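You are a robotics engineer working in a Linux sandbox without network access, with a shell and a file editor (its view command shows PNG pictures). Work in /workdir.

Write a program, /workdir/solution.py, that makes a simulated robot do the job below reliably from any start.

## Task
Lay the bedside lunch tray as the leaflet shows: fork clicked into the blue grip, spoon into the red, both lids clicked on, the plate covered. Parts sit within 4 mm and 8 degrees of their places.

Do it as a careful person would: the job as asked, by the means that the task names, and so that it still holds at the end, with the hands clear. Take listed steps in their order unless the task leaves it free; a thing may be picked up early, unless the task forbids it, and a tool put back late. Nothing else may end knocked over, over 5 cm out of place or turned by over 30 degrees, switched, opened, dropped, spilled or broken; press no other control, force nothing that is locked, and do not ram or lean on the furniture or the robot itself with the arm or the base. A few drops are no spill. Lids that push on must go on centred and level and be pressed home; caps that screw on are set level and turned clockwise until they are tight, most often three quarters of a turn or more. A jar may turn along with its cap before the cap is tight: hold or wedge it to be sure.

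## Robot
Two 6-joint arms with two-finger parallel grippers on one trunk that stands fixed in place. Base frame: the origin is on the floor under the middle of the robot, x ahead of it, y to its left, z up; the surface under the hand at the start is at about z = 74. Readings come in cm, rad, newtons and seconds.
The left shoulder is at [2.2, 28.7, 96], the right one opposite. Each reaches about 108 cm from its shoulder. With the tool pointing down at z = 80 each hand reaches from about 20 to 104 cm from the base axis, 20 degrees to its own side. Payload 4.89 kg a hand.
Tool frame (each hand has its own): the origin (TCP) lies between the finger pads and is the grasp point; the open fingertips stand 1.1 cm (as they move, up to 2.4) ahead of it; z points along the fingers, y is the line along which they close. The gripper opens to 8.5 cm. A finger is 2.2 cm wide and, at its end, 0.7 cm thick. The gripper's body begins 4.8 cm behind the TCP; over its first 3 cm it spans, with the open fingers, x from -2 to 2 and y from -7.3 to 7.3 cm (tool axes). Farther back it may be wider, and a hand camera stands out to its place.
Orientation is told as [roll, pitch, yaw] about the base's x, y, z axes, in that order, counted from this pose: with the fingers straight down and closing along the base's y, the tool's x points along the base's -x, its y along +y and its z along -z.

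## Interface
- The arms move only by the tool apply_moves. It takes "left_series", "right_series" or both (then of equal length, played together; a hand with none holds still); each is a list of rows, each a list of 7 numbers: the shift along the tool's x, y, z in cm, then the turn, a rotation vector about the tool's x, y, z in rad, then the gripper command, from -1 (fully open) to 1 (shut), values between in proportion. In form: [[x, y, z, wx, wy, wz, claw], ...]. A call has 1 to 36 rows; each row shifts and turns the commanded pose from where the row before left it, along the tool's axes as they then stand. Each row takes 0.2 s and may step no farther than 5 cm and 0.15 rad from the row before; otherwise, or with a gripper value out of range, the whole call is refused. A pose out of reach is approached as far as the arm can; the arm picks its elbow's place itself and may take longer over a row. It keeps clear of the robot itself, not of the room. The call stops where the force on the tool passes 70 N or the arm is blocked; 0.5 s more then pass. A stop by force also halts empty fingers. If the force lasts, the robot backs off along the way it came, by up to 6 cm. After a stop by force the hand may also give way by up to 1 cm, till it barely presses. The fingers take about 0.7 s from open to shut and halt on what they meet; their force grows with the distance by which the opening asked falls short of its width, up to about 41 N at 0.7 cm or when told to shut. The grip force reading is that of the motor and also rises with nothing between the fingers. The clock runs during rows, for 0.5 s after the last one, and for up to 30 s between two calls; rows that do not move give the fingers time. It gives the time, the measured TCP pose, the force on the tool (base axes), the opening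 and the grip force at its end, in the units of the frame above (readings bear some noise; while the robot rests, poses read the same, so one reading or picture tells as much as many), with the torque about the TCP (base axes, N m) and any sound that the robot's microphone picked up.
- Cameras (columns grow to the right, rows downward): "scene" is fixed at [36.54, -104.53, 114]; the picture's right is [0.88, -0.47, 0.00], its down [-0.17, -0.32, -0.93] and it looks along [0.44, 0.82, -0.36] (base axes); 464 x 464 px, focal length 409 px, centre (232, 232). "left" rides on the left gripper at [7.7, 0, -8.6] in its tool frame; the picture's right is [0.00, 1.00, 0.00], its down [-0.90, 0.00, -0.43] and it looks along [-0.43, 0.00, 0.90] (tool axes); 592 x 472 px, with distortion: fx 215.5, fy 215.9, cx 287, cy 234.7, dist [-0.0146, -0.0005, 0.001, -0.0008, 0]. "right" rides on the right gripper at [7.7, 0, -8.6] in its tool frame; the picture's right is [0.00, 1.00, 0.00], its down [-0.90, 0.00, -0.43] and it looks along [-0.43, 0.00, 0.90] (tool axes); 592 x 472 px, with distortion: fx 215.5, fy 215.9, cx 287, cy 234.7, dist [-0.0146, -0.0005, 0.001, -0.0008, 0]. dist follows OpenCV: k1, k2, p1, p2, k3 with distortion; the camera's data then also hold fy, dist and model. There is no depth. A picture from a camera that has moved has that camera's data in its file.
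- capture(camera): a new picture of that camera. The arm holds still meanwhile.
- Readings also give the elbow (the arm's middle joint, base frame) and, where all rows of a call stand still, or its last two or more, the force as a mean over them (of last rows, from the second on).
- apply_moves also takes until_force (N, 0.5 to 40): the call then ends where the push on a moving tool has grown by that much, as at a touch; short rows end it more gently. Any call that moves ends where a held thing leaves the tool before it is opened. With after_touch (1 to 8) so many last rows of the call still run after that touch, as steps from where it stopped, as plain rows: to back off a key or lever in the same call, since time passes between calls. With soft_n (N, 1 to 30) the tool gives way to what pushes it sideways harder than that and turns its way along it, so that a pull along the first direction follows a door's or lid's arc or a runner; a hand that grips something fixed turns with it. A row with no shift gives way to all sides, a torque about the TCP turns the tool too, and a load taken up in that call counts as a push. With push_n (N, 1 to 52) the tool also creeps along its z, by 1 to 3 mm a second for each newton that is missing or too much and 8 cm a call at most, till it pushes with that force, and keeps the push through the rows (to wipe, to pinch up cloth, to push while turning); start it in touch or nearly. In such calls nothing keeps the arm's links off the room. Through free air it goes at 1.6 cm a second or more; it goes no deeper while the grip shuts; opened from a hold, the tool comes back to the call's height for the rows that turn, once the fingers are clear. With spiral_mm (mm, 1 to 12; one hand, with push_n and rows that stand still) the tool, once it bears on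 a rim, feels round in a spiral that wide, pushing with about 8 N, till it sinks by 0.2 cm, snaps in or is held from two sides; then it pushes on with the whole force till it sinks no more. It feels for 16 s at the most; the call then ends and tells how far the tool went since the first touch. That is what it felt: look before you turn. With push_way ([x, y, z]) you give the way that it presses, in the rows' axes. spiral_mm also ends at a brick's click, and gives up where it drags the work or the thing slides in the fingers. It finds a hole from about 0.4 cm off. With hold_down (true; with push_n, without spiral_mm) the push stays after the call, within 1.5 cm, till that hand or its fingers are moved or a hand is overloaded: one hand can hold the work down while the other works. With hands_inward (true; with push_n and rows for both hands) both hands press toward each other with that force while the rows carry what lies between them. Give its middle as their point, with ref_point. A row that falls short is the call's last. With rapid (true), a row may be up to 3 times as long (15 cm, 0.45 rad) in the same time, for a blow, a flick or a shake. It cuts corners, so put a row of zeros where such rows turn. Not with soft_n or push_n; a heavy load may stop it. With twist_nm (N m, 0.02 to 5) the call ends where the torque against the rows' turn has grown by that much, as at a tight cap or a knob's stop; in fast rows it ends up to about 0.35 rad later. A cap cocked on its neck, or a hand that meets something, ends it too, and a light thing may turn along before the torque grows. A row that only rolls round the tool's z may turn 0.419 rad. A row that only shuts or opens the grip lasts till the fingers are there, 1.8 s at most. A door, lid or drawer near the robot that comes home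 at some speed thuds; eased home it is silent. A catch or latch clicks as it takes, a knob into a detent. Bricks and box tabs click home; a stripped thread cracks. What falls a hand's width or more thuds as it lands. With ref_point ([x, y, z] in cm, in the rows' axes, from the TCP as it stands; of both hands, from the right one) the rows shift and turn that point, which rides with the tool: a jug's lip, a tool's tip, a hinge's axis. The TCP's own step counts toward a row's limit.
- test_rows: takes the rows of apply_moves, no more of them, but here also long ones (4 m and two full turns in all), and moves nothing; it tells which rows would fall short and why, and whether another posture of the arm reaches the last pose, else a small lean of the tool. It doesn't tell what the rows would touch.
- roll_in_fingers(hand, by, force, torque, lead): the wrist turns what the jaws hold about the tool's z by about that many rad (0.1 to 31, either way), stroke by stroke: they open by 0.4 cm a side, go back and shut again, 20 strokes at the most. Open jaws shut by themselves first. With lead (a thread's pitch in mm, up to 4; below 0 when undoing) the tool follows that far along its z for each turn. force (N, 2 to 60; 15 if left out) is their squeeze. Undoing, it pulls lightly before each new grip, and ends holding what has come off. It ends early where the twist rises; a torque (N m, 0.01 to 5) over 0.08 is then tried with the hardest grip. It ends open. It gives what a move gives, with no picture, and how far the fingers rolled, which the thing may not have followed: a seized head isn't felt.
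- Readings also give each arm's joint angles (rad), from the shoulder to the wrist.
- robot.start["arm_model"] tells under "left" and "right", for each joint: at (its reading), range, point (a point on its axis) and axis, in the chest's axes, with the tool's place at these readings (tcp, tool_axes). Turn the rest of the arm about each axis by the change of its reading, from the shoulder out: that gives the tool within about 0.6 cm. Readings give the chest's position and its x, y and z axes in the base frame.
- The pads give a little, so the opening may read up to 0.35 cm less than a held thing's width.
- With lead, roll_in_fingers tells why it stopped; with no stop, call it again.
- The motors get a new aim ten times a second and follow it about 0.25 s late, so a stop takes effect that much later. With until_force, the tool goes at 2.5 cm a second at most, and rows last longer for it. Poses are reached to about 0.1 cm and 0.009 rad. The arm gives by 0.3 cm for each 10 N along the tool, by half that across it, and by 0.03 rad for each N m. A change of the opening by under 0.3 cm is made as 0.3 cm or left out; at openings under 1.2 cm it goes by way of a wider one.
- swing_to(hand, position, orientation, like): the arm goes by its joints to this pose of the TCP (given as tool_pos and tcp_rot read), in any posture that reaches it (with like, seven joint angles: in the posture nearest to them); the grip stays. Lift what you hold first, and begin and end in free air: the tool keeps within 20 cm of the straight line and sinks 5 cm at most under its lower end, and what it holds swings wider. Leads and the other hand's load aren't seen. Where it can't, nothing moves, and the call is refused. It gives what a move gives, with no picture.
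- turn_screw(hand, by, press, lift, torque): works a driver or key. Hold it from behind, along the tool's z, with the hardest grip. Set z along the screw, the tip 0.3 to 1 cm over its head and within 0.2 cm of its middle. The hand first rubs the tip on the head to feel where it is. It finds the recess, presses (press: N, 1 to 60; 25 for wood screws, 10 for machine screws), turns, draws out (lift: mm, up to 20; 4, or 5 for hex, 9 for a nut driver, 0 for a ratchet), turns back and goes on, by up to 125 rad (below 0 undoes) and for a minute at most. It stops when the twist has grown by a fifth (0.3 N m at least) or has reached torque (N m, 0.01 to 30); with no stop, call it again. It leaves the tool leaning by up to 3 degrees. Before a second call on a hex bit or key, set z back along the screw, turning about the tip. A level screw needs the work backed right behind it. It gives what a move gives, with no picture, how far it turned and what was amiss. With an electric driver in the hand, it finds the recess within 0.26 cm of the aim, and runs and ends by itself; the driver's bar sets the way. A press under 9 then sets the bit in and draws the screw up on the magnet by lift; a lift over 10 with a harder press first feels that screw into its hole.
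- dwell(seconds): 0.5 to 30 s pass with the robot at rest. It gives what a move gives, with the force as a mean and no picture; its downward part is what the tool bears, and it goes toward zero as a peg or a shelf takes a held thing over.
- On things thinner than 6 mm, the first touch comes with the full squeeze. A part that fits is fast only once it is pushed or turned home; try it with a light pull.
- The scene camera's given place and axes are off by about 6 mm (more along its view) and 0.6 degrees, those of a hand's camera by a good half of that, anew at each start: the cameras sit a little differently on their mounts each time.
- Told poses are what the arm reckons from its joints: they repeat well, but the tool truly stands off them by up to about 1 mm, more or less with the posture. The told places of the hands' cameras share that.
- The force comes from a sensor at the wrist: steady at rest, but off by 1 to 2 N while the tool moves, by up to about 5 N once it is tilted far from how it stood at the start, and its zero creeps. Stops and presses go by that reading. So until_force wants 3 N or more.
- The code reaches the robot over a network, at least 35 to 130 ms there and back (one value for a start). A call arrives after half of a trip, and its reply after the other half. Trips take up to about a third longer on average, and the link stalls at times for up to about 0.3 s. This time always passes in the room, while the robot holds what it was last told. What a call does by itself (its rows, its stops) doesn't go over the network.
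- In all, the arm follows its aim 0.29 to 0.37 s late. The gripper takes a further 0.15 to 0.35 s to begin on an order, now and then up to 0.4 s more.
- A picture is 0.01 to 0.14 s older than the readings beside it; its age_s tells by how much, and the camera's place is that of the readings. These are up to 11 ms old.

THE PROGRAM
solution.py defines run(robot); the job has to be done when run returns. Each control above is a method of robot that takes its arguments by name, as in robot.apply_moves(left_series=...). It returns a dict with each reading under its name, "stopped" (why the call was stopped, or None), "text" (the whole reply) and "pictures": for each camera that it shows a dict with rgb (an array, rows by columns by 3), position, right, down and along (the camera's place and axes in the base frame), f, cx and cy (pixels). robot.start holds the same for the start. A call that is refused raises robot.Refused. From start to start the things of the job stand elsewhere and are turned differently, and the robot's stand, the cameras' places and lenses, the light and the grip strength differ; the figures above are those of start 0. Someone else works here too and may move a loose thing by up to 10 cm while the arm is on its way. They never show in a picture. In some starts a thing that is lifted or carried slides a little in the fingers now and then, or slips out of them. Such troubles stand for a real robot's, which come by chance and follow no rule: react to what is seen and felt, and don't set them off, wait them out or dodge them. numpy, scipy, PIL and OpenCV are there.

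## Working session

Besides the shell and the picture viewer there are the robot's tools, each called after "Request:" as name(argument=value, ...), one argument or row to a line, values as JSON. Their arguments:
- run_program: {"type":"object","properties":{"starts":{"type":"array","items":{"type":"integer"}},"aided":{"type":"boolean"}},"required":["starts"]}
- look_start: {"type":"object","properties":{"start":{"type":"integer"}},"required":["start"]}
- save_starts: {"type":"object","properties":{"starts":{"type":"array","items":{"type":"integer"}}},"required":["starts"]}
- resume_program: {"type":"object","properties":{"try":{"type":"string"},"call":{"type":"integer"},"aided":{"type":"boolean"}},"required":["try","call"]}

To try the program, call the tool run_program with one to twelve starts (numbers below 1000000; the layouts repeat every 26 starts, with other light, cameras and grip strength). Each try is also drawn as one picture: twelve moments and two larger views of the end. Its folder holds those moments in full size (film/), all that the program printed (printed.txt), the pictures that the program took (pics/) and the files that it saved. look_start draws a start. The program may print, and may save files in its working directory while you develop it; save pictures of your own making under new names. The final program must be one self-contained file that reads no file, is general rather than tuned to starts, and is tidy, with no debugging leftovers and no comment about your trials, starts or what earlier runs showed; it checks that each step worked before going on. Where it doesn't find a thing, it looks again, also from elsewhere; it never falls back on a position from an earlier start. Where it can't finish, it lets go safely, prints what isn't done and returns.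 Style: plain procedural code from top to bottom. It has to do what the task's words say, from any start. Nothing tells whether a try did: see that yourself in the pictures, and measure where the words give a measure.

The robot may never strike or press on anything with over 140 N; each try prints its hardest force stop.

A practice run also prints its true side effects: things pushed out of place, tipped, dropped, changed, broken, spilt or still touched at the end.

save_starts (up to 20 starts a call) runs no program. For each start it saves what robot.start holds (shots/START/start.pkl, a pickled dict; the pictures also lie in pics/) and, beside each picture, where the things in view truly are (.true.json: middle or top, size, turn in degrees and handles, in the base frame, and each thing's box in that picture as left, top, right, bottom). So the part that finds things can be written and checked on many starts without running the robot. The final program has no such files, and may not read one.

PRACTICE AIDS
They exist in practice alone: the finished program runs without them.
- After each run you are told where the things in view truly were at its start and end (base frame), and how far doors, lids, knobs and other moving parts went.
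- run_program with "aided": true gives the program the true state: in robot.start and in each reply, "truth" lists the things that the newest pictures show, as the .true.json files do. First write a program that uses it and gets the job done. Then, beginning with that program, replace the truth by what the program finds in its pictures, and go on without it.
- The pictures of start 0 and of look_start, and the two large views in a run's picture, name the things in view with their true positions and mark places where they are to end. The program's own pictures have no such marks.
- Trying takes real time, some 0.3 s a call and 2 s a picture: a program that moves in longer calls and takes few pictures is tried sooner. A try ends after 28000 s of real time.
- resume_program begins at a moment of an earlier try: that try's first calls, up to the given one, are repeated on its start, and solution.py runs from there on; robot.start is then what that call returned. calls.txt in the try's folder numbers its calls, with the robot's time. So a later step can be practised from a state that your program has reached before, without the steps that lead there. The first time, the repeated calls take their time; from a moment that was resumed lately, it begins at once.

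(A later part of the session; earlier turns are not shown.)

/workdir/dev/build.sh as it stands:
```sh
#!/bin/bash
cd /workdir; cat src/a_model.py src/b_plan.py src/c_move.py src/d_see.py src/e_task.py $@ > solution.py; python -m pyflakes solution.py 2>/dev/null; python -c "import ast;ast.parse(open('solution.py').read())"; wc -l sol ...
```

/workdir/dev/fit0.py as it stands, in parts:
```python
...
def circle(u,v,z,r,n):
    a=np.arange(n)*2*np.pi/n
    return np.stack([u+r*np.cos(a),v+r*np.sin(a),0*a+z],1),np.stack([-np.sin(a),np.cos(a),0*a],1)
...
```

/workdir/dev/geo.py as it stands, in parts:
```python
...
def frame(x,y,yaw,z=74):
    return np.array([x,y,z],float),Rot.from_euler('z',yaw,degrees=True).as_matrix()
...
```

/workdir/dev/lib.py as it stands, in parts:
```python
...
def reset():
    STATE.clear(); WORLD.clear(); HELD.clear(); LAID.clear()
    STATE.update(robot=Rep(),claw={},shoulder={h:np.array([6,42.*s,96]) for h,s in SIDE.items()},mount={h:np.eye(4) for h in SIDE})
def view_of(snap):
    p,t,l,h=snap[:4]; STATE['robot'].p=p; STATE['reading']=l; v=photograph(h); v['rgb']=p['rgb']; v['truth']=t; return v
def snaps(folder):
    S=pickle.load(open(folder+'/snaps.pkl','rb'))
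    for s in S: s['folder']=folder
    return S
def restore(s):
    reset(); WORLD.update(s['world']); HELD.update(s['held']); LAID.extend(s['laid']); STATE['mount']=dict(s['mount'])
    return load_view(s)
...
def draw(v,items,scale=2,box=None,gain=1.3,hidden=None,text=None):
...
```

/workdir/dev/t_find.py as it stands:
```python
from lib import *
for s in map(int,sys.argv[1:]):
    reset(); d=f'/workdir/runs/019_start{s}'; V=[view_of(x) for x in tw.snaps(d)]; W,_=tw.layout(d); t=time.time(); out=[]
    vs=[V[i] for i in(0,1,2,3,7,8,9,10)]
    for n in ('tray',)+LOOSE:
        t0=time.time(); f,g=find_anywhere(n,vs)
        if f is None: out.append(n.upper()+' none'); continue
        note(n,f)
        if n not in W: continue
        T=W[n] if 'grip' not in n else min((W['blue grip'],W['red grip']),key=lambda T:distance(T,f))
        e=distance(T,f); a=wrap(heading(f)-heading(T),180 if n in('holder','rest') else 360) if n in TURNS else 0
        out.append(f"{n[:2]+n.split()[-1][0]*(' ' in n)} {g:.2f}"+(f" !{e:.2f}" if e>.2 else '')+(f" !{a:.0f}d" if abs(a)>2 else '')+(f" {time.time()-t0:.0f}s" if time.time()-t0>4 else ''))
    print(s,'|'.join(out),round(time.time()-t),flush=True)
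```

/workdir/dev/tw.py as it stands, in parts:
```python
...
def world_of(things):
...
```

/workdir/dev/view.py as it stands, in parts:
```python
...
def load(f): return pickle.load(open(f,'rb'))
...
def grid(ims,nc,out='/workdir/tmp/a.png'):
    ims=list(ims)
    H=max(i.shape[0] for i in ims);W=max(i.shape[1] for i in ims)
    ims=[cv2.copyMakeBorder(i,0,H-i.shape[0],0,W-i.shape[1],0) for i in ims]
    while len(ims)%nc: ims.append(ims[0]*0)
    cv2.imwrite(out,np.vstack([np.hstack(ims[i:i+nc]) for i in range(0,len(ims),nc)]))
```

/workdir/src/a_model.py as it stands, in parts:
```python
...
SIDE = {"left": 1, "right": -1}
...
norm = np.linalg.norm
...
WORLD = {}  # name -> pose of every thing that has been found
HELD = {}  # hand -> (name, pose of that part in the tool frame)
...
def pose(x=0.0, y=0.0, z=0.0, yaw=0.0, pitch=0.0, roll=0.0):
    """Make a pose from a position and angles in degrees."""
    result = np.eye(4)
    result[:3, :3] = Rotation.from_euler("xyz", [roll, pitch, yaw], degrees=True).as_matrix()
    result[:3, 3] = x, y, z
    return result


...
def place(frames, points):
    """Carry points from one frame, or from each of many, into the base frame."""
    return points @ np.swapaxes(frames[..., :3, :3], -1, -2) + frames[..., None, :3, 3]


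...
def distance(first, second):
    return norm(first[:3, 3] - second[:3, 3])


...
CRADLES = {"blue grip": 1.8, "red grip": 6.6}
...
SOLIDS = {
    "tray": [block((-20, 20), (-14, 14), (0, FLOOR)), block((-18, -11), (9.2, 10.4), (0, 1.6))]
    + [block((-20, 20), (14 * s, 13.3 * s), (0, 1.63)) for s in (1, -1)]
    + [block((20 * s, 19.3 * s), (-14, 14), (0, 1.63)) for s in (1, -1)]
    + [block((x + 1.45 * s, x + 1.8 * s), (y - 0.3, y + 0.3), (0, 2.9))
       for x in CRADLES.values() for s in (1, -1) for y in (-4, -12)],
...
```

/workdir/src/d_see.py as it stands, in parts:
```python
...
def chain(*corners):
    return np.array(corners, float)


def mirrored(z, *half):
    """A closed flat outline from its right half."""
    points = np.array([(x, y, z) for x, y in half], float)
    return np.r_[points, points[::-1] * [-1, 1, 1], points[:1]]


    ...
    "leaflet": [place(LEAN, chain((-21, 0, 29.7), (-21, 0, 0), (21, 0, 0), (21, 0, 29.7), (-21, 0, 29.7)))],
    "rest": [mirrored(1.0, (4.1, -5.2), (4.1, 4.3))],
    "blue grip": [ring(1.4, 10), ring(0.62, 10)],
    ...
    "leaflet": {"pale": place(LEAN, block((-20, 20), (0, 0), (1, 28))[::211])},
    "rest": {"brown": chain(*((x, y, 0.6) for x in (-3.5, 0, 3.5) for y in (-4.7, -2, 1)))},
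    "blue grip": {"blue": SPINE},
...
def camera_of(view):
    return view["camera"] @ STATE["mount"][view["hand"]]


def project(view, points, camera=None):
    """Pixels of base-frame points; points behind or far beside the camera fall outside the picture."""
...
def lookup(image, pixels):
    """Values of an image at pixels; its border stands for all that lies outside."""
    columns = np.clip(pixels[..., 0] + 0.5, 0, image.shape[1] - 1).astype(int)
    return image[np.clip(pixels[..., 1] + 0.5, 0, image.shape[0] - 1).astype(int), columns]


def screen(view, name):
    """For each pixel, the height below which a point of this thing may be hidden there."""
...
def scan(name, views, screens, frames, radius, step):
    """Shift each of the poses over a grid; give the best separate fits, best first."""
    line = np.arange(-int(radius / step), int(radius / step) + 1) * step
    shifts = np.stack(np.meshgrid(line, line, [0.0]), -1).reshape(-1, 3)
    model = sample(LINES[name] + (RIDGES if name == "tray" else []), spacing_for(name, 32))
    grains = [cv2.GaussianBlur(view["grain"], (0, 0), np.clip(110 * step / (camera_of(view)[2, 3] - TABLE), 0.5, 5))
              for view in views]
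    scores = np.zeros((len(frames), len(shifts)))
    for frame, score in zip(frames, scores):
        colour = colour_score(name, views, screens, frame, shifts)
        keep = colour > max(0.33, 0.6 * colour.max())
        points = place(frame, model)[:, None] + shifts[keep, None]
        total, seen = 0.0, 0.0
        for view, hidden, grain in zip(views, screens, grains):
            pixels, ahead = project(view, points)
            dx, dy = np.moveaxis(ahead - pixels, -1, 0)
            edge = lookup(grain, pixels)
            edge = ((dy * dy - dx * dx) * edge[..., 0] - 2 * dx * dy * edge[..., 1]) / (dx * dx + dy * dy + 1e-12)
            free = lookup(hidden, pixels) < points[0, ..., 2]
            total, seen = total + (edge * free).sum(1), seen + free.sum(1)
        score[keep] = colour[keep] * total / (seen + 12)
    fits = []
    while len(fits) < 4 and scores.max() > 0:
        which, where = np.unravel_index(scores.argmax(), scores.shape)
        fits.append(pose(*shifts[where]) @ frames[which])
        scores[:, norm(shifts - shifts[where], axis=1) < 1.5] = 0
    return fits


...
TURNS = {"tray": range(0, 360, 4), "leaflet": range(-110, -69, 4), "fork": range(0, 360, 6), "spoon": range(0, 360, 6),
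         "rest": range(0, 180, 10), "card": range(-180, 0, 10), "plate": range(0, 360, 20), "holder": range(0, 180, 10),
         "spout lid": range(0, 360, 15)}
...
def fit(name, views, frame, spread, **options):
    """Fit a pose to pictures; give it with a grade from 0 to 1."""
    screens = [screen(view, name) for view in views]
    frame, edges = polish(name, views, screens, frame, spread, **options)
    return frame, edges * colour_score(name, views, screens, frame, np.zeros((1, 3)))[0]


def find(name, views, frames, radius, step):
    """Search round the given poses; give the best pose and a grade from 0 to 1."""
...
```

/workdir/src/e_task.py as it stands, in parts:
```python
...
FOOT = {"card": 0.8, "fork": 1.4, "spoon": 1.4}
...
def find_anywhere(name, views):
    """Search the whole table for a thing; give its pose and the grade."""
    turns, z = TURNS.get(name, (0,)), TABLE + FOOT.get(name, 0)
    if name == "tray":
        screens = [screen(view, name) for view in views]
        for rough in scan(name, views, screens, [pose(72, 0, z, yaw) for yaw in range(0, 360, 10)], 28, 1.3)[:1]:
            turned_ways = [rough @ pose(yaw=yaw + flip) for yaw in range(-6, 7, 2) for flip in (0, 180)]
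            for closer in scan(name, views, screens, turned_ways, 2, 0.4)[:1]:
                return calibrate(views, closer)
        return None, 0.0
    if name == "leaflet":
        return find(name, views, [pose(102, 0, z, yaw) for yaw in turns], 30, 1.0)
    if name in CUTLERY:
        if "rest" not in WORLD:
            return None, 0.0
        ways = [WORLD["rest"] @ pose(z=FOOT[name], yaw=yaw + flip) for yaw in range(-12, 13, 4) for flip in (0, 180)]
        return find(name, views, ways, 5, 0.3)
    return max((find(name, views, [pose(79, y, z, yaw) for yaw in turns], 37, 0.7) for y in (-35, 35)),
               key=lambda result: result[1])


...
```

View /workdir/tmp/a.png

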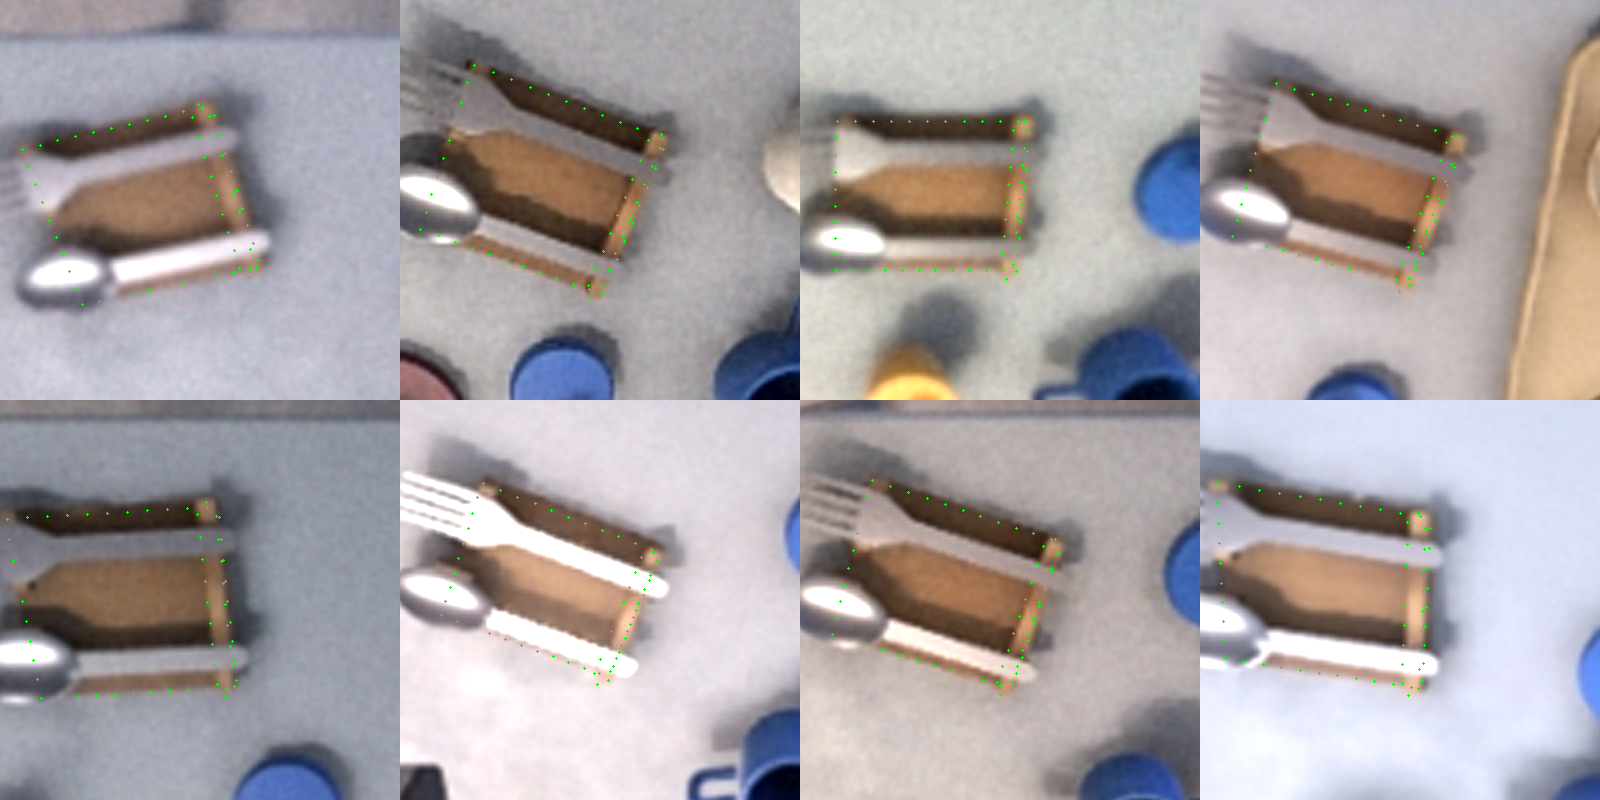

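```bash
cd /workdir; cat > dev/ed.py <<'E'
A,B,C,D,E=['/workdir/src/%s.py'%n for n in('a_model','b_plan','c_move','d_see','e_task')]
def sub(f,a,b,n=1):
    s=open(f).read(); assert a in s,(f,a); open(f,'w').write(s.replace(a,b,n))
def between(f,a,b,new):
    s=open(f).read(); i=s.index(a); j=s.index(b,i+1) if b else len(s); open(f,'w').write(s[:i]+new+s[j:])
E
cd dev; python - <<'E'
from ed import *
sub(D,'''[mirrored(1.0, (4.1, -5.2), (4.1, 4.3))],''','''[chain((4.2, 2.5, 0.6), (4.2, -5.2, 0.6)), chain((-4.2, 2.5, 0.6), (-4.2, -5.2, 0.6)),
             chain((-4.2, -5.3, 1.4), (4.2, -5.3, 1.4))]
    + [chain((x, -6.1, 1.6), (x, 1.7, 1.6)) for x in (-3.02, -1.98, 1.98, 3.02)],''')
sub(D,'''{"brown": chain(*((x, y, 0.6) for x in (-3.5, 0, 3.5) for y in (-4.7, -2, 1)))},''','''{"brown": chain(*((0, y, 0.6) for y in (-4.7, -2, 1, 3))),
             "pale": chain(*((x, y, 1.6) for x in (-2.5, 2.5) for y in (-4, -1, 3, 4.5)))},''')
sub(D,'"rest": range(0, 180, 10)','"rest": range(0, 360, 10)')
sub(D,'''        keep = colour > max(0.33, 0.6 * colour.max())
''','''        for other in WORLD.keys() - {name, "tray", "rest", "stand"}:
            colour[norm((frame[:3, 3] + shifts - WORLD[other][:3, 3]) * [1, 1, 4], axis=1) < 2] = 0
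        keep = colour > max(0.33, 0.6 * colour.max())
''')
sub(E,'''        ways = [WORLD["rest"] @ pose(z=FOOT[name], yaw=yaw + flip) for yaw in range(-12, 13, 4) for flip in (0, 180)]
        return find(name, views, ways, 5, 0.3)''','''        return find(name, views, [WORLD["rest"] @ pose(z=FOOT[name], yaw=yaw) for yaw in range(-12, 13, 4)], 4, 0.3)''')
E
sed -i "s/180 if n in('holder','rest')/180 if n=='holder'/; s/e>.2 /e>.6 /; s/abs(a)>2/abs(a)>4/" t_find.py
(python t_find.py 0 1 2 6 7 8 > ../tmp/o1 2>&1 & python t_find.py 3 4 5 9 10 11 > ../tmp/o2 2>&1; wait); cat ../tmp/o1 ../tmp/o2
```

```text
0 tr 0.67|le 0.36 !1.52|pl 0.55 4s|co 0.49|ho 0.46|bo 0.50|bol 0.64|spl 0.48 !-104d|blg 0.71|reg 0.72|po 0.69|ca 0.57|be 0.51|cu 0.59|re 0.69 20s|sp 0.61|fo 0.49 43
1 tr 0.78|le 0.47 !0.66|pl 0.58|co 0.68|ho 0.57|bo 0.63|bol 0.62|spl 0.40 !-153d|blg 0.77|reg 0.75|po 0.71|ca 0.68|be 0.67|cu 0.74|re 0.69 16s|sp 0.67|fo 0.61 38
2 tr 0.73|le 0.44|pl 0.55|co 0.64|ho 0.48|bo 0.62|bol 0.38|spl 0.49|blg 0.80|reg 0.66|po 0.49|ca 0.64|be 0.56|cu 0.65|re 0.67 18s|sp 0.59|fo 0.53 40
6 tr 0.79|le 0.53 !0.62|pl 0.59 !-5d 5s|co 0.72|ho 0.50|bo 0.58|bol 0.64|spl 0.57|blg 0.82|reg 0.82|po 0.68|ca 0.64|be 0.54|cu 0.75|re 0.68 15s|sp 0.67|fo 0.66 39
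7 tr 0.81|le 0.46|pl 0.61|co 0.62|ho 0.60|bo 0.48|bol 0.68|spl 0.52 !-28d|blg 0.83|reg 0.76|po 0.56|ca 0.61|be 0.61|cu 0.76|re 0.69 19s|sp 0.69|fo 0.59 41
8 tr 0.82 !0.62|le 0.51 !4.19|pl 0.58|co 0.67|ho 0.57|bo 0.61|bol 0.72|spl 0.56|blg 0.82|reg 0.83|po 0.62|ca 0.59|be 0.62|cu 0.78|re 0.75 !0.71 21s|sp 0.71|fo 0.72 44
3 tr 0.78|pl 0.53 4s|co 0.72|ho 0.56|bo 0.52|bol 0.67|spl 0.35 !66d|blg 0.80|reg 0.75|po 0.54|ca 0.52 !-7d|be 0.61|cu 0.69|re 0.71 15s|sp 0.68|fo 0.62 38
4 tr 0.78|le 0.41|pl 0.54|co 0.58|ho 0.51|bo 0.57|bol 0.67|spl 0.58|blg 0.78|reg 0.77|po 0.67|ca 0.62|be 0.63|cu 0.70|re 0.72 21s|sp 0.62|fo 0.59 42
5 tr 0.78|le 0.37|pl 0.56|co 0.63|ho 0.55|bo 0.58|bol 0.64|spl 0.47 !-127d|blg 0.75|reg 0.81|po 0.54|ca 0.61|be 0.59|cu 0.77|re 0.63 20s|sp 0.70|fo 0.72 41
9 tr 0.82|le 0.37 !0.70|pl 0.61 4s|co 0.62|ho 0.54|bo 0.63|bol 0.63|spl 0.50 !45d|blg 0.82|reg 0.77|po 0.53|ca 0.64|be 0.71|cu 0.76|re 0.80 19s|sp 0.71|fo 0.71 42
10 tr 0.81|pl 0.61|co 0.60|ho 0.65|bo 0.52|bol 0.67|spl 0.60|blg 0.83|reg 0.79|po 0.58|ca 0.62|be 0.69|cu 0.77|re 0.71 19s|sp 0.78|fo 0.73 42
11 tr 0.71 !0.80|le 0.46 !0.80|pl 0.44 !0.74 4s|co 0.51 !0.71|ho 0.51 !0.84|bo 0.54 !0.72|bol 0.44|spl 0.47 !0.62|blg 0.57|reg 0.69 !0.75|po 0.42 !0.71|ca 0.46 !0.66|be 0.55 !0.72|cu 0.62 !0.75|re 0.58 !1.08 19s|sp 0.43|fo 0.44 43
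```

```bash
cd /workdir/dev; cat > t_old.py <<'E'
from lib import *
def old(f):
    p,rep,l=pickle.load(open(f,'rb'))[:3]
    t=rep.get('truth') if isinstance(rep,dict) else rep
    hand=min(SIDE,key=lambda h:norm(np.array(l[h+'_tool_pos'])-p['position']))
    return view_of((p,t,l,hand))
if __name__=='__main__':
  ims=[]
  reset()
  c=pickle.load(open('../tmp/cal12.pkl','rb')); print(type(c),np.array(c).shape if not isinstance(c,tuple) else [type(x) for x in c])
  for f in['../runs/006_start12/snap_011_spout.pkl','../runs/009_start12/snap_002_held.pkl','../runs/013_start12/snap_047_pre.pkl','../runs/013_start12/snap_048_held.pkl','../runs/013_start12/snap_052_after.pkl','../runs/006_start12/snap_012_holder.pkl','../runs/013_start12/snap_031_pre.pkl','../runs/013_start12/snap_032_held.pkl']:
    v=old(f); W=tw.world_of(v['truth']); n='spout lid' if 'snap_03' not in f else 'bowl lid'
    if n in W:
        f,g=fit(n,[v],W[n],(.5,.5,0,0,0,0)); ims.append(draw(v,[(n,f)],3,420,text='%.2f'%g))
  grid(ims,4)
E
python t_old.py
```

```text
<class 'numpy.ndarray'> (34,)
```

View /workdir/tmp/a.png

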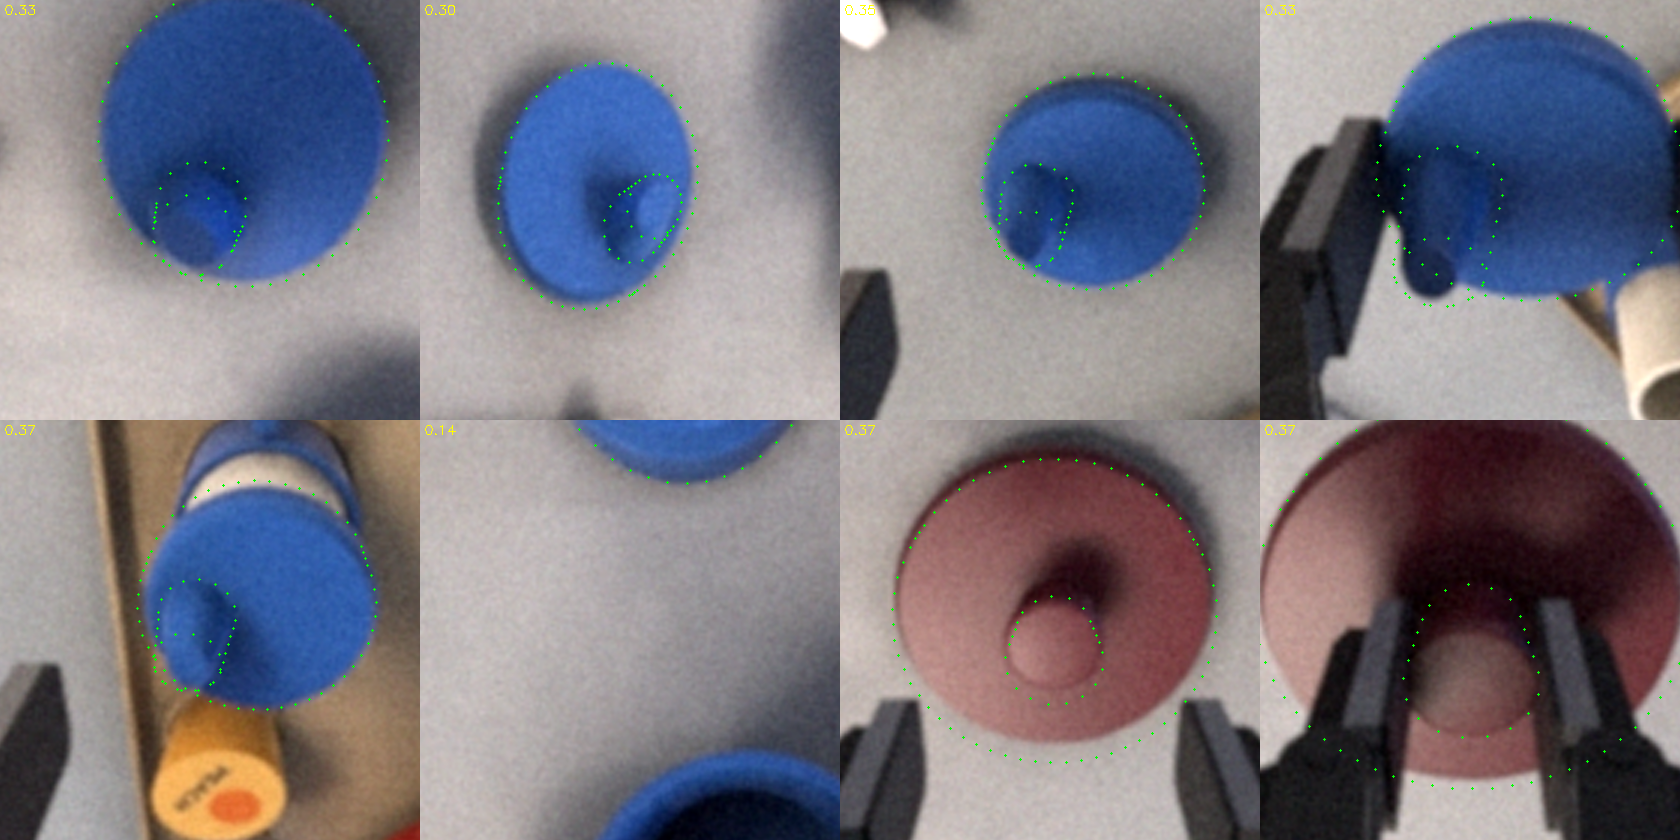

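```bash
cd /workdir; dev/build.sh dev/wrap.py
```

```text
1184 solution.py
```

Request:
run_program(
  starts=[0,1,4],
  aided=true,
)

```text
start 0: the program ran to its end; ended at 705 s after 447 calls; force stops 0; side effects: none; picture: runs/020_start0/film.png
truly, at the start (base frame, cm): bedside tray middle [73.7, -13.2, 75.5], turned -92.0 degrees; lipped plate middle [68.0, 17.0, 75.6], turned -90.0 degrees; pea soup bowl middle [94.9, -39.3, 76.3], turned -8.0 degrees; two-handled holder middle [80.7, -41.9, 76.5], turned -101.0 degrees; peach dessert pot middle [109.6, -44.4, 76.2], turned -67.0 degrees; tablet cup middle [89.3, 12.1, 75.5], turned 108.0 degrees; plate cover middle [93.8, 28.8, 76.8], turned 51.0 degrees; feeding beaker middle [85.6, -60.9, 78.6], turned 171.0 degrees; diet card middle [98.2, -3.3, 77.3], turned -111.0 degrees; weighted grip middle [71.8, 35.3, 79.0], turned 36.0 degrees; weighted grip middle [63.0, 31.4, 79.0], turned 16.0 degrees; short fork middle [60.7, -57.3, 75.8], turned 12.0 degrees; short spoon middle [65.6, -56.0, 75.5], turned 12.0 degrees; soup bowl lid middle [102.1, -57.3, 75.5], turned -160.0 degrees; spout lid middle [68.2, -39.2, 75.7], turned -118.0 degrees; cutlery rest middle [63.0, -56.1, 74.7], turned -78.0 degrees
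truly, at the end (base frame, cm): bedside tray middle [73.7, -13.2, 75.5], turned -92.0 degrees; lipped plate middle [69.6, -2.0, 78.0], turned -92.0 degrees; pea soup bowl middle [65.3, -27.6, 77.1], turned -12.0 degrees; two-handled holder middle [81.1, -26.0, 77.2], turned -88.0 degrees; peach dessert pot middle [83.5, -14.7, 76.9], turned -138.0 degrees; tablet cup middle [83.6, -7.3, 76.2], turned 116.0 degrees; plate cover middle [93.5, 28.4, 76.8], turned 50.0 degrees; feeding beaker middle [81.2, -26.0, 79.7], turned 177.0 degrees; diet card middle [98.2, -3.3, 77.3], turned -111.0 degrees; weighted grip middle [68.4, -8.2, 76.6], turned -71.0 degrees; weighted grip middle [65.5, -19.5, 76.6], turned -92.0 degrees; short fork middle [60.7, -57.3, 75.8], turned 12.0 degrees; short spoon middle [72.1, -19.7, 76.5], turned 88.0 degrees; soup bowl lid middle [65.3, -27.6, 80.2], turned -160.0 degrees; spout lid middle [68.2, -39.2, 75.7], turned -118.0 degrees; cutlery rest middle [63.0, -56.1, 74.7], turned -78.0 degrees
the right hand was stopped on its way
no hand can take the fork to its place
no hand can take the card to its place
the left hand was stopped on its way
the spout lid cannot be grasped

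start 1: the program ran to its end; ended at 750 s after 573 calls; force stops 0; side effects: none; picture: runs/020_start1/film.png
truly, at the start (base frame, cm): bedside tray middle [66.4, 1.2, 75.5], turned -91.0 degrees; lipped plate middle [67.9, 33.8, 75.6], turned -92.0 degrees; pea soup bowl middle [88.3, -27.3, 76.3], turned -69.0 degrees; two-handled holder middle [70.5, -28.1, 76.5], turned 171.0 degrees; peach dessert pot middle [90.8, -6.2, 76.2], turned -179.0 degrees; tablet cup middle [90.8, -16.9, 75.5], turned -172.0 degrees; plate cover middle [97.9, 36.4, 76.8], turned -56.0 degrees; feeding beaker middle [58.7, -27.3, 78.6], turned 57.0 degrees; diet card middle [89.0, 4.3, 77.3], turned -102.0 degrees; weighted grip middle [61.0, 53.3, 79.0], turned -12.0 degrees; weighted grip middle [55.7, 54.3, 79.0], turned 73.0 degrees; short fork middle [57.2, -40.9, 75.8], turned -20.0 degrees; short spoon middle [62.0, -42.3, 75.5], turned -20.0 degrees; soup bowl lid middle [73.1, -48.7, 75.5], turned 92.0 degrees; spout lid middle [70.7, -39.2, 75.7], turned 95.0 degrees; cutlery rest middle [59.8, -41.0, 74.7], turned -110.0 degrees
truly, at the end (base frame, cm): bedside tray middle [66.4, 1.2, 75.5], turned -91.0 degrees; lipped plate middle [62.6, 11.8, 76.3], turned -88.0 degrees; pea soup bowl middle [58.1, -13.3, 77.1], turned -68.0 degrees; two-handled holder middle [74.0, -11.5, 77.2], turned -92.0 degrees; peach dessert pot middle [76.2, -0.2, 76.9], turned 180.0 degrees; tablet cup middle [76.4, 7.3, 76.2], turned -154.0 degrees; plate cover middle [62.8, 11.9, 79.9], turned -58.0 degrees; feeding beaker middle [74.0, -11.6, 79.7], turned 58.0 degrees; diet card middle [89.0, 4.3, 77.3], turned -102.0 degrees; weighted grip middle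 [58.9, -0.3, 76.6], turned -91.0 degrees; weighted grip middle [55.7, 54.3, 79.0], turned 73.0 degrees; short fork middle [62.3, 2.4, 74.9], turned -92.0 degrees; short spoon middle [62.0, -42.3, 75.5], turned -20.0 degrees; soup bowl lid middle [58.1, -13.3, 80.2], turned 91.0 degrees; spout lid middle [74.0, -11.6, 85.0], turned -128.0 degrees; cutlery rest middle [59.8, -41.0, 74.7], turned -110.0 degrees
the blue grip does not go into its place
no hand can take the red grip to its place
the fork did not click into its grip
no hand can take the spoon to its place
no hand can take the card to its place

start 4: the program ran to its end; ended at 1164 s after 877 calls; force stops 0; side effects: none; picture: runs/020_start4/film.png
truly, at the start (base frame, cm): bedside tray middle [68.9, -9.8, 75.5], turned -89.0 degrees; lipped plate middle [62.9, 25.5, 75.6], turned -178.0 degrees; pea soup bowl middle [82.5, -38.9, 76.3], turned 11.0 degrees; two-handled holder middle [73.0, -60.8, 76.5], turned -28.0 degrees; peach dessert pot middle [89.7, -5.6, 76.2], turned -9.0 degrees; tablet cup middle [92.9, -23.0, 75.5], turned 144.0 degrees; plate cover middle [84.4, 21.9, 76.8], turned -89.0 degrees; feeding beaker middle [83.0, -50.9, 78.6], turned -8.0 degrees; diet card middle [89.8, 6.8, 77.3], turned -107.0 degrees; weighted grip middle [53.9, 13.5, 79.0], turned -177.0 degrees; weighted grip middle [83.8, 36.4, 79.0], turned -33.0 degrees; short fork middle [55.3, -53.4, 75.8], turned 3.0 degrees; short spoon middle [60.3, -52.9, 75.5], turned 3.0 degrees; soup bowl lid middle [104.1, -43.5, 75.5], turned -136.0 degrees; spout lid middle [67.9, -44.7, 75.7], turned 66.0 degrees; cutlery rest middle [57.8, -52.6, 74.7], turned -87.0 degrees
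truly, at the end (base frame, cm): bedside tray middle [68.9, -9.8, 75.5], turned -89.0 degrees; lipped plate middle [64.8, 0.7, 76.3], turned -85.0 degrees; pea soup bowl middle [61.0, -24.2, 77.5], turned 12.0 degrees; two-handled holder middle [77.0, -22.2, 77.2], turned -90.0 degrees; peach dessert pot middle [78.7, -10.8, 76.9], turned -8.0 degrees; tablet cup middle [78.6, -3.5, 76.2], turned -166.0 degrees; plate cover middle [64.9, 0.8, 79.9], turned -88.0 degrees; feeding beaker middle [76.9, -22.2, 79.7], turned 1.0 degrees; diet card middle [74.8, 5.0, 74.9], turned 91.0 degrees; weighted grip middle [60.9, -11.8, 76.6], turned -89.0 degrees; weighted grip middle [61.0, -16.5, 76.6], turned 92.0 degrees; short fork middle [66.1, -29.4, 76.2], turned 50.0 degrees; short spoon middle [67.6, -16.4, 76.5], turned 91.0 degrees; soup bowl lid middle [60.7, -23.8, 80.6], turned -131.0 degrees; spout lid middle [76.9, -22.2, 85.0], turned -144.0 degrees; cutlery rest middle [57.8, -52.6, 74.7], turned -87.0 degrees
solution.py:1141: UserWarning: Gimbal lock detected. Setting third angle to zero since it is not possible to uniquely determine all angles.
  if isinstance(x, (tuple, list)): return '(' + ', '.join(_fmt(y) for y in x[:4]) + (' ..' if len(x) > 4 else '') + ')'
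the right hand was stopped on its way
the card does not go into its place
the bowl does not go into its place
```

```bash
cd /workdir; sed -n '/> lay (blue grip)/,/> lay (red grip)/p' runs/020_start0/log.txt | cut -c1-230 | head -70
```

```text
 136.2  > lay (blue grip)
 136.2    = plan (blue grip, <60.57 -14.60 76.60 | -91.4 0.0 -90.0>) -> (right, <-0.00 -1.18 6.19 | -90.0 50.0 -180.0>, <0.00 0.00 0.00 | 0.0 0.0 0.0>) 
 136.2    > take (blue grip)
 136.2      = plan (blue grip, <60.57 -14.60 76.60 | -91.4 0.0 -90.0>) -> (right, <-0.00 -1.18 6.19 | -90.0 50.0 -180.0>, <0.00 0.00 0.00 | 0.0 0.0 0.0>) 
 136.2      .55 r 2  [ 46.01 -50.05 102.78] F [-0.3 -0.1 -0.3] w 3.88 g 0.0   
 138.7      .56 r 23  [71.92 31.28 86.5 ] F [ 0.1 -2.7 -0.6] w 3.88 g 0.1   
 144.2      photo 57 right take:blue grip
 144.2        = fit (blue grip, (v57), <72.05 35.11 74.00 | 0.0 0.0 0.0>, (0.50, 0.50, 0, 0 ..)) -> (<71.80 35.62 74.00 | 0.0 0.0 0.0>, 0.63) 
 144.2      = recheck (blue grip, v57) -> 0.57 
 144.2      .58 r 2  [71.83 32.24 85.19] F [ 0.2 -3.4 -0.5] w 3.88 g 0.0   
 145.6      .59 r 2  [71.83 32.36 85.24] F [ 0.  -2.7 -0.9] w 3.88 g 0.1   
 146.8      .60 r 2  [71.76 32.27 85.22] F [ 0.2 -3.1 -0.5] w 3.88 g 0.1   
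 148.0      .61 r 2  [71.8  32.28 85.11] F [-0.1 -3.2 -1. ] w 3.88 g 0.1   
 149.2      photo 62 right take:blue grip
 149.2        = fit (blue grip, (v62), <71.80 35.62 74.00 | 0.0 0.0 0.0>, (0.50, 0.50, 0, 0 ..)) -> (<71.80 35.69 74.00 | 0.0 0.0 0.0>, 0.65) 
 149.2      = recheck (blue grip, v62) -> 0.07 
 149.2      .63 r 9 {'until_force': 4} [71.82 34.53 80.19] F [-0.3 -3.  -1.2] w 3.88 g 0.1   
 152.4      photo 64 right take:blue grip
 152.4      .65 r 2  [71.83 34.51 80.2 ] F [ 0.1 -3.  -0.7] w 2.75 g 40.4   
 154.3      photo 66 right take:blue grip
 154.3      .67 r 5  [71.78 34.53 83.2 ] F [-0.1 -2.6 -2.1] w 2.75 g 41.7   
 156.3      photo 68 right take:blue grip
 156.3      = fit (blue grip, (v68), <71.79 35.72 77.01 | -0.3 -0.1 0.1>, (0.15, 0.05, 0.10, 0.02 ..)) -> (<71.79 35.77 77.01 | -0.4 -0.2 0.1>, 0.69) 
 156.3    = take  -> (right, <0.00 0.00 0.00 | 0.0 0.0 0.0>) 
 156.3    > put (right, <0.00 0.00 0.00 | 0.0 0.0 0.0>)
 156.3      .69 r 24  [67.52 -7.82 85.73] F [-0.5 -0.2 -0.7] w 0.0 g 32.9  stopped in row 19 (right hand): the held thing left the tool; the commanded pose is now th 
 160.9    ! put RuntimeError('the right hand was stopped on its way')
 160.9  ! lay RuntimeError('the right hand was stopped on its way')
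 160.9  > let_go (right)
 160.9    .70 r 2  [67.53 -7.84 85.75] F [ 0.3 -0.7 -0.8] w 3.6 g 0.1   
 162.7    .71 r 5  [68.21 -7.68 89.26] F [ 0.3 -0.6 -1.3] w 3.6 g 0.0   
 164.4    .72 r 2  [68.21 -7.68 89.26] F [ 0.3 -0.7 -1.1] w 3.88 g 0.0   
 165.6    .73 r 3  [68.99 -7.57 92.85] F [ 0.2  0.  -0.7] w 3.88 g 0.1   
 167.0  .74 r 14  [ 46.02 -50.01 102.9 ] F [ 0.3 -0.1 -0.1] w 3.88 g 0.1   
 170.7  > lay (red grip)
```

View /workdir/runs/020_start4/film.png

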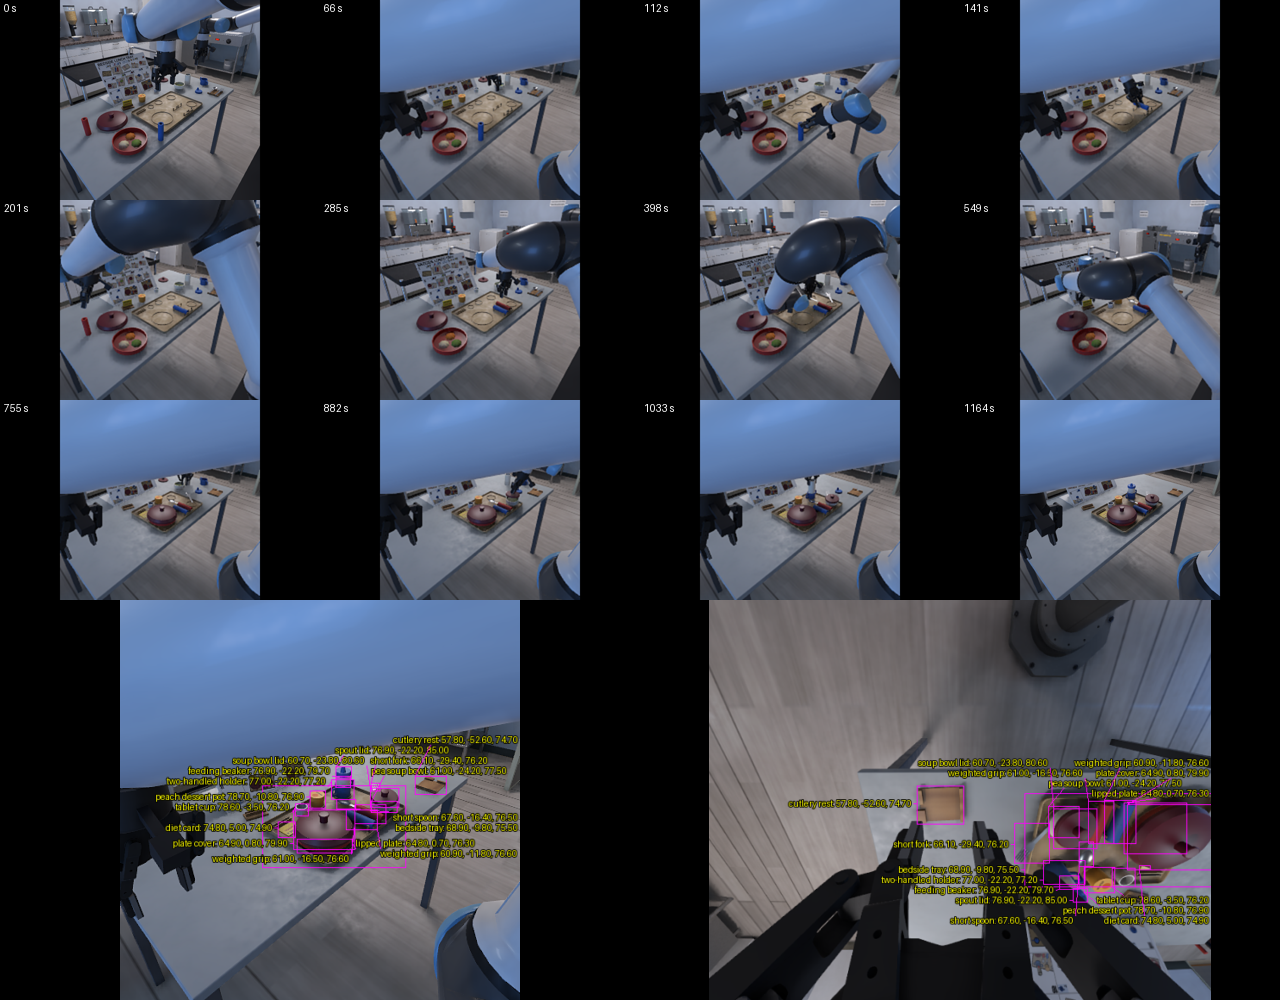

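```bash
cd /workdir; for s in 0 1 4; do echo == $s; grep -n -E "left the tool|! lay|thud|crack|> search" runs/020_start$s/log.txt | cut -c1-250; done; echo; sed -n '/> lay (cover)/,/> lay (bowl)/p' runs/020_start0/log.txt | cut -c1-200 | tail -22;  sed -n '/> lay (fork)/,/> lay (spoon)/p' runs/020_start4/log.txt | cut -c1-200 | tail -18
```

```text
== 0
216: 156.3      .69 r 24  [67.52 -7.82 85.73] F [-0.5 -0.2 -0.7] w 0.0 g 32.9  stopped in row 19 (right hand): the held thing left the tool; the commanded pose is now th 
218: 160.9  ! lay RuntimeError('the right hand was stopped on its way')
301: 236.9  ! lay RuntimeError('no hand can take the fork to its place')
487: 415.6  ! lay RuntimeError('no hand can take the card to its place')
576: 479.9      .289 l 25  [93.08 28.35 94.39] F [ 0.5  0.4 -0.9] w 0.0 g 29.5  stopped in row 6 (left hand): the held thing left the tool; the commanded pose is now the  
578: 481.8  ! lay RuntimeError('the left hand was stopped on its way')
703: 590.8        .369 r 1  [ 65.02 -27.42  82.2 ] F [ 0.2 -0.1  0.6] w 3.4 g 0.1 snap stopped in row 1 (right hand): the held thing left the tool; the commanded pose is now the 
861: 701.0  ! lay RuntimeError('the spout lid cannot be grasped')
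== 1
309: 208.8  ! lay RuntimeError('the blue grip does not go into its place')
321: 218.7  ! lay RuntimeError('no hand can take the red grip to its place')
421: 303.9  ! lay RuntimeError('the fork did not click into its grip')
429: 307.9  ! lay RuntimeError('no hand can take the spoon to its place')
533: 392.6  ! lay RuntimeError('no hand can take the card to its place')
1029: 745.7      .571 r 9  [ 73.79 -11.68  88.67] F [-0.2  0.3  0.5] w 3.44 g 0.1  stopped in row 3 (right hand): the held thing left the tool; the commanded pose is now the 
== 4
243: 173.3        > search (red grip, left)
272: 190.7        > search (red grip, left)
292: 206.2        > search (red grip, left)
466: 352.4      .203 r 21  [ 68.11 -23.86  81.84] F [-0.2 -0.3  0.2] w 0.0 g 20.2  stopped in row 14 (right hand): the held thing left the tool; the commanded pose is now th 
468: 356.2  ! lay RuntimeError('the right hand was stopped on its way')
849: 639.5  ! lay RuntimeError('the card does not go into its place')
1110: 840.4  ! lay RuntimeError('the bowl does not go into its place')
1206: 925.5      .681 r 11  [ 60.67 -24.21  85.11] F [ 0.3  0.1 -0.9] w 3.36 g 0.1  stopped in row 4 (right hand): the held thing left the tool; the commanded pose is now the 
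1503:1158.8      .875 r 9  [ 77.22 -22.29  89.37] F [0.5 0.8 0.4] w 3.43 g 0.1  stopped in row 4 (right hand): the held thing left the tool; the commanded pose is now the 

 471.2      .280 l 2  [93.65 28.99 79.96] F [ 0.   0.3 -0.3] w 5.25 g 0.0   
 472.4      .281 l 2  [93.49 29.04 80.04] F [ 0.5 -0.1 -0.7] w 5.25 g 0.0   
 473.6      .282 l 2  [93.49 29.04 79.93] F [ 0.2  0.6 -1. ] w 5.25 g 0.0   
 474.8      .283 l 2  [93.56 29.01 79.94] F [ 0.2  0.5 -0.5] w 5.25 g 0.1   
 476.0      photo 284 left take:cover
 476.0      .285 l 2  [93.56 29.02 79.95] F [0.2 1.1 0.4] w 2.92 g 40.9   
 477.9      photo 286 left take:cover
 477.9      .287 l 5  [93.56 29.03 82.95] F [ 0.2  0.5 -2.1] w 2.92 g 41.0   
 479.9      photo 288 left take:cover
 479.9      = fit (cover, (v288), <93.73 28.79 76.98 | 0.3 0.4 0.0>, (0.15, 0.05, 0.10, 0.02 ..)) -> (<93.73 28.77 77.03 | 0.3 -0.5 -1.0>, 0.40) 
 479.9    = take  -> (left, <0.00 0.00 0.00 | 60.0 0.0 0.0>) 
 479.9    > put (left, <0.00 0.00 0.00 | 60.0 0.0 0.0>)
 479.9      .289 l 25  [93.08 28.35 94.39] F [ 0.5  0.4 -0.9] w 0.0 g 29.5  stopped in row 6 (left hand): the held thing left the tool; the commanded pose is now the  
 481.8    ! put RuntimeError('the left hand was stopped on its way')
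 481.8  ! lay RuntimeError('the left hand was stopped on its way')
 481.8  > let_go (left)
 481.8    .290 l 2  [93.06 28.33 94.4 ] F [ 0.6  0.4 -1. ] w 3.67 g 0.0   
 483.6    .291 l 5  [92.72 28.86 98.08] F [ 0.2  0.3 -0.7] w 3.67 g 0.0   
 485.4    .292 l 2  [92.72 28.87 98.08] F [ 0.3  0.4 -0.5] w 5.2 g 0.0   
 486.9    .293 l 3  [ 92.28  29.26 101.74] F [ 0.3  0.3 -0.7] w 5.2 g 0.1   
 488.3  .294 l 14  [ 46.01  49.98 102.88] F [ 0.7 -0.1 -0.4] w 5.2 g 0.0   
 492.0  > lay (bowl)
 347.6        .197 r 2  [ 55.14 -53.26  77.34] F [ 0.3 -0.3  0. ] w 3.04 g 0.0   
 348.7        photo 198 right take:fork
 348.7        .199 r 2  [ 55.14 -53.26  77.34] F [-0.1  0.   0.4] w 1.01 g 27.7   
 350.5        photo 200 right take:fork
 350.5        .201 r 5  [ 55.13 -53.27  80.3 ] F [-0.2  0.1 -0.6] w 1.01 g 27.8   
 352.4        photo 202 right take:fork
 352.4        = fit (fork, (v202), <55.13 -53.27 78.35 | -177.2 0.0 0.0>, (0.15, 0.05, 0.10, 0.02 ..)) -> (<55.10 -53.33 78.34 | -177.1 -0.0 0.5>, 0.54) 
 352.4      = take  -> (right, <0.00 0.00 0.00 | 0.0 0.0 0.0>) 
 352.4      .203 r 21  [ 68.11 -23.86  81.84] F [-0.2 -0.3  0.2] w 0.0 g 20.2  stopped in row 14 (right hand): the held thing left the tool; the commanded pose is now th 
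 356.2    ! insert RuntimeError('the right hand was stopped on its way')
 356.2  ! lay RuntimeError('the right hand was stopped on its way')
 356.2  > let_go (right)
 356.2    .204 r 2  [ 68.14 -23.87  81.84] F [-0.2 -0.3  0.1] w 1.78 g 0.0   
 357.8    .205 r 5  [ 68.13 -23.86  85.61] F [-0.1  0.5  0.3] w 1.78 g 0.1   
 359.6    .206 r 2  [ 68.14 -23.86  85.61] F [ 0.1  0.5 -0.1] w 3.01 g 0.1   
 361.2    .207 r 3  [ 68.15 -23.86  89.3 ] F [-0.1 -0.4 -0.5] w 3.01 g 0.2   
 362.6  .208 r 11  [ 45.91 -49.96 103.13] F [0.2 0.3 0.3] w 3.01 g 0.1   
 365.6  > lay (spoon)
```

```bash
cd /workdir/dev; cat > carve.py <<'E'
from lib import *
def truths(s):
    T=tw.world_of([t for t in s['truth'] if t['tilt']==0 and t['name']!='weighted grip' or t['name'].startswith('short')])
    for t in s['truth']:
        if t['name']=='weighted grip' and t['tilt']==0:
            f=pose(*t['centre'][:2],74)
            for n in CRADLES:
                if n in s['world'] and distance(s['world'][n],f)<1.5: T[n]=f
    return T
if __name__=='__main__':
  names=['blue grip','pot','cup','plate','cover','bowl','bowl lid','holder','beaker','spout lid']
  acc={n:[0,0] for n in names}; G={}
  for n in names:
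    P=np.concatenate(SOLIDS[n][:1]); R=np.hypot(P[:,0],P[:,1]).max()+.5; H=np.concatenate(SOLIDS[n])[:,2].max()+.5
    G[n]=np.meshgrid(np.arange(0,R,.04),np.arange(-.4,H,.04))
  for d in sys.argv[1:]:
    for s in snaps(d):
        if 'survey' in s['tag']: continue
        v=restore(s); T=truths(s); cam=camera_of(v)
        sm=cv2.GaussianBlur(v['tone'],(0,0),.7); dx,dy=(cv2.Sobel(sm,-1,a,1-a,scale=.125)/(sm[...,:1]+40) for a in(1,0))
        for n in names:
            if n not in T or n in [x for x,_ in HELD.values()] or distance(T[n],cam)>27 or n not in WORLD or distance(WORLD[n],T[n])>1: continue
            hid=screen(v,n); r,z=G[n]
            for a in np.arange(0,6.28,.26):
                p=place(T[n],np.stack([r*np.cos(a),r*np.sin(a),z],-1).reshape(-1,3)); q=place(T[n],np.stack([(r+1e-3)*np.cos(a+.01),(r+1e-3)*np.sin(a+.01),z],-1).reshape(-1,3))
                u=project(v,p); t=project(v,q)-u; t/=norm(t,axis=1,keepdims=True)+1e-9
                m=u.astype(np.float32).reshape(*r.shape,2); gx,gy=(cv2.remap(g,m,None,cv2.INTER_LINEAR).reshape(-1,3) for g in(dx,dy))
                e=norm(gx*t[:,1:]-gy*t[:,:1],axis=1); fr=lookup(hid,u)<p[:,2]
                acc[n][0]+=(np.sqrt(e)*fr).reshape(r.shape); acc[n][1]+=fr.reshape(r.shape)
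  pickle.dump((acc,G),open('../tmp/carve.pkl','wb'))
E
time python carve.py ../runs/020_start0 ../runs/020_start1 ../runs/020_start4; cat > carve2.py <<'E'
from lib import *
acc,G=pickle.load(open('../tmp/carve.pkl','rb')); ims=[]
from scipy.ndimage import maximum_filter,gaussian_filter
for n,(a,c) in acc.items():
    e=a/(c+3); r,z=G[n]; hp=gaussian_filter(e,.7)-gaussian_filter(e,6)
    pk=np.argwhere((hp==maximum_filter(hp,7))&(hp>.3*hp.max()))
    print(n,[(round(r[i,j],2),round(z[i,j],2),round(hp[i,j]*100,1)) for i,j in sorted(map(tuple,pk),key=lambda p:-hp[p])[:7]].__repr__().replace('np.float64',''))
    k=min(430/e.shape[0],430/e.shape[1]); im=cv2.resize(cv2.applyColorMap((255*(e-e.min())/np.ptp(e)).astype(np.uint8)[::-1],cv2.COLORMAP_INFERNO),None,fx=k,fy=k)
    for p in np.concatenate(SOLIDS[n][:1 if n in('holder','spout lid') else 2])[::49]: cv2.circle(im,(int((np.hypot(*p[:2])/.04+.5)*k),int((e.shape[0]-.5-(p[2]+.4)/.04)*k)),3,(0,255,0),1)
    cv2.putText(im,n,(3,14),0,.5,(255,255,255)); ims.append(im)
grid(ims,4)
E
python carve2.py
```

```text
[ WARN:0@0.163] global loadsave.cpp:275 findDecoder imread_('../runs/020_start0/pics/057_right.png'): can't open/read file: check file path/integrity
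Traceback (most recent call last):
  File "/workdir/dev/carve.py", line 19, in <module>
    v=restore(s); T=truths(s); cam=camera_of(v)
  File "/workdir/dev/lib.py", line 18, in restore
    return load_view(s)
  File "/workdir/dev/lib.py", line 20, in load_view
    p=dict(s['pic']); p['rgb']=cv2.imread('%s/pics/%03d_%s.png'%(s['folder'],s['id'],s['hand']))[:,:,::-1].copy()
                               ~~~~~~~~~~~~~~~~~~~~~~~~~~~~~~~~~~~~~~~~~~~~~~~~~~~~~~~~~~~~~~~~~^^^^^^^^^^
TypeError: 'NoneType' object is not subscriptable

real	0m0.798s
user	0m0.469s
sys	0m0.132s
Traceback (most recent call last):
  File "/workdir/dev/carve2.py", line 2, in <module>
    acc,G=pickle.load(open('../tmp/carve.pkl','rb')); ims=[]
                      ~~~~^^^^^^^^^^^^^^^^^^^^^^^^^
FileNotFoundError: [Errno 2] No such file or directory: '../tmp/carve.pkl'
```

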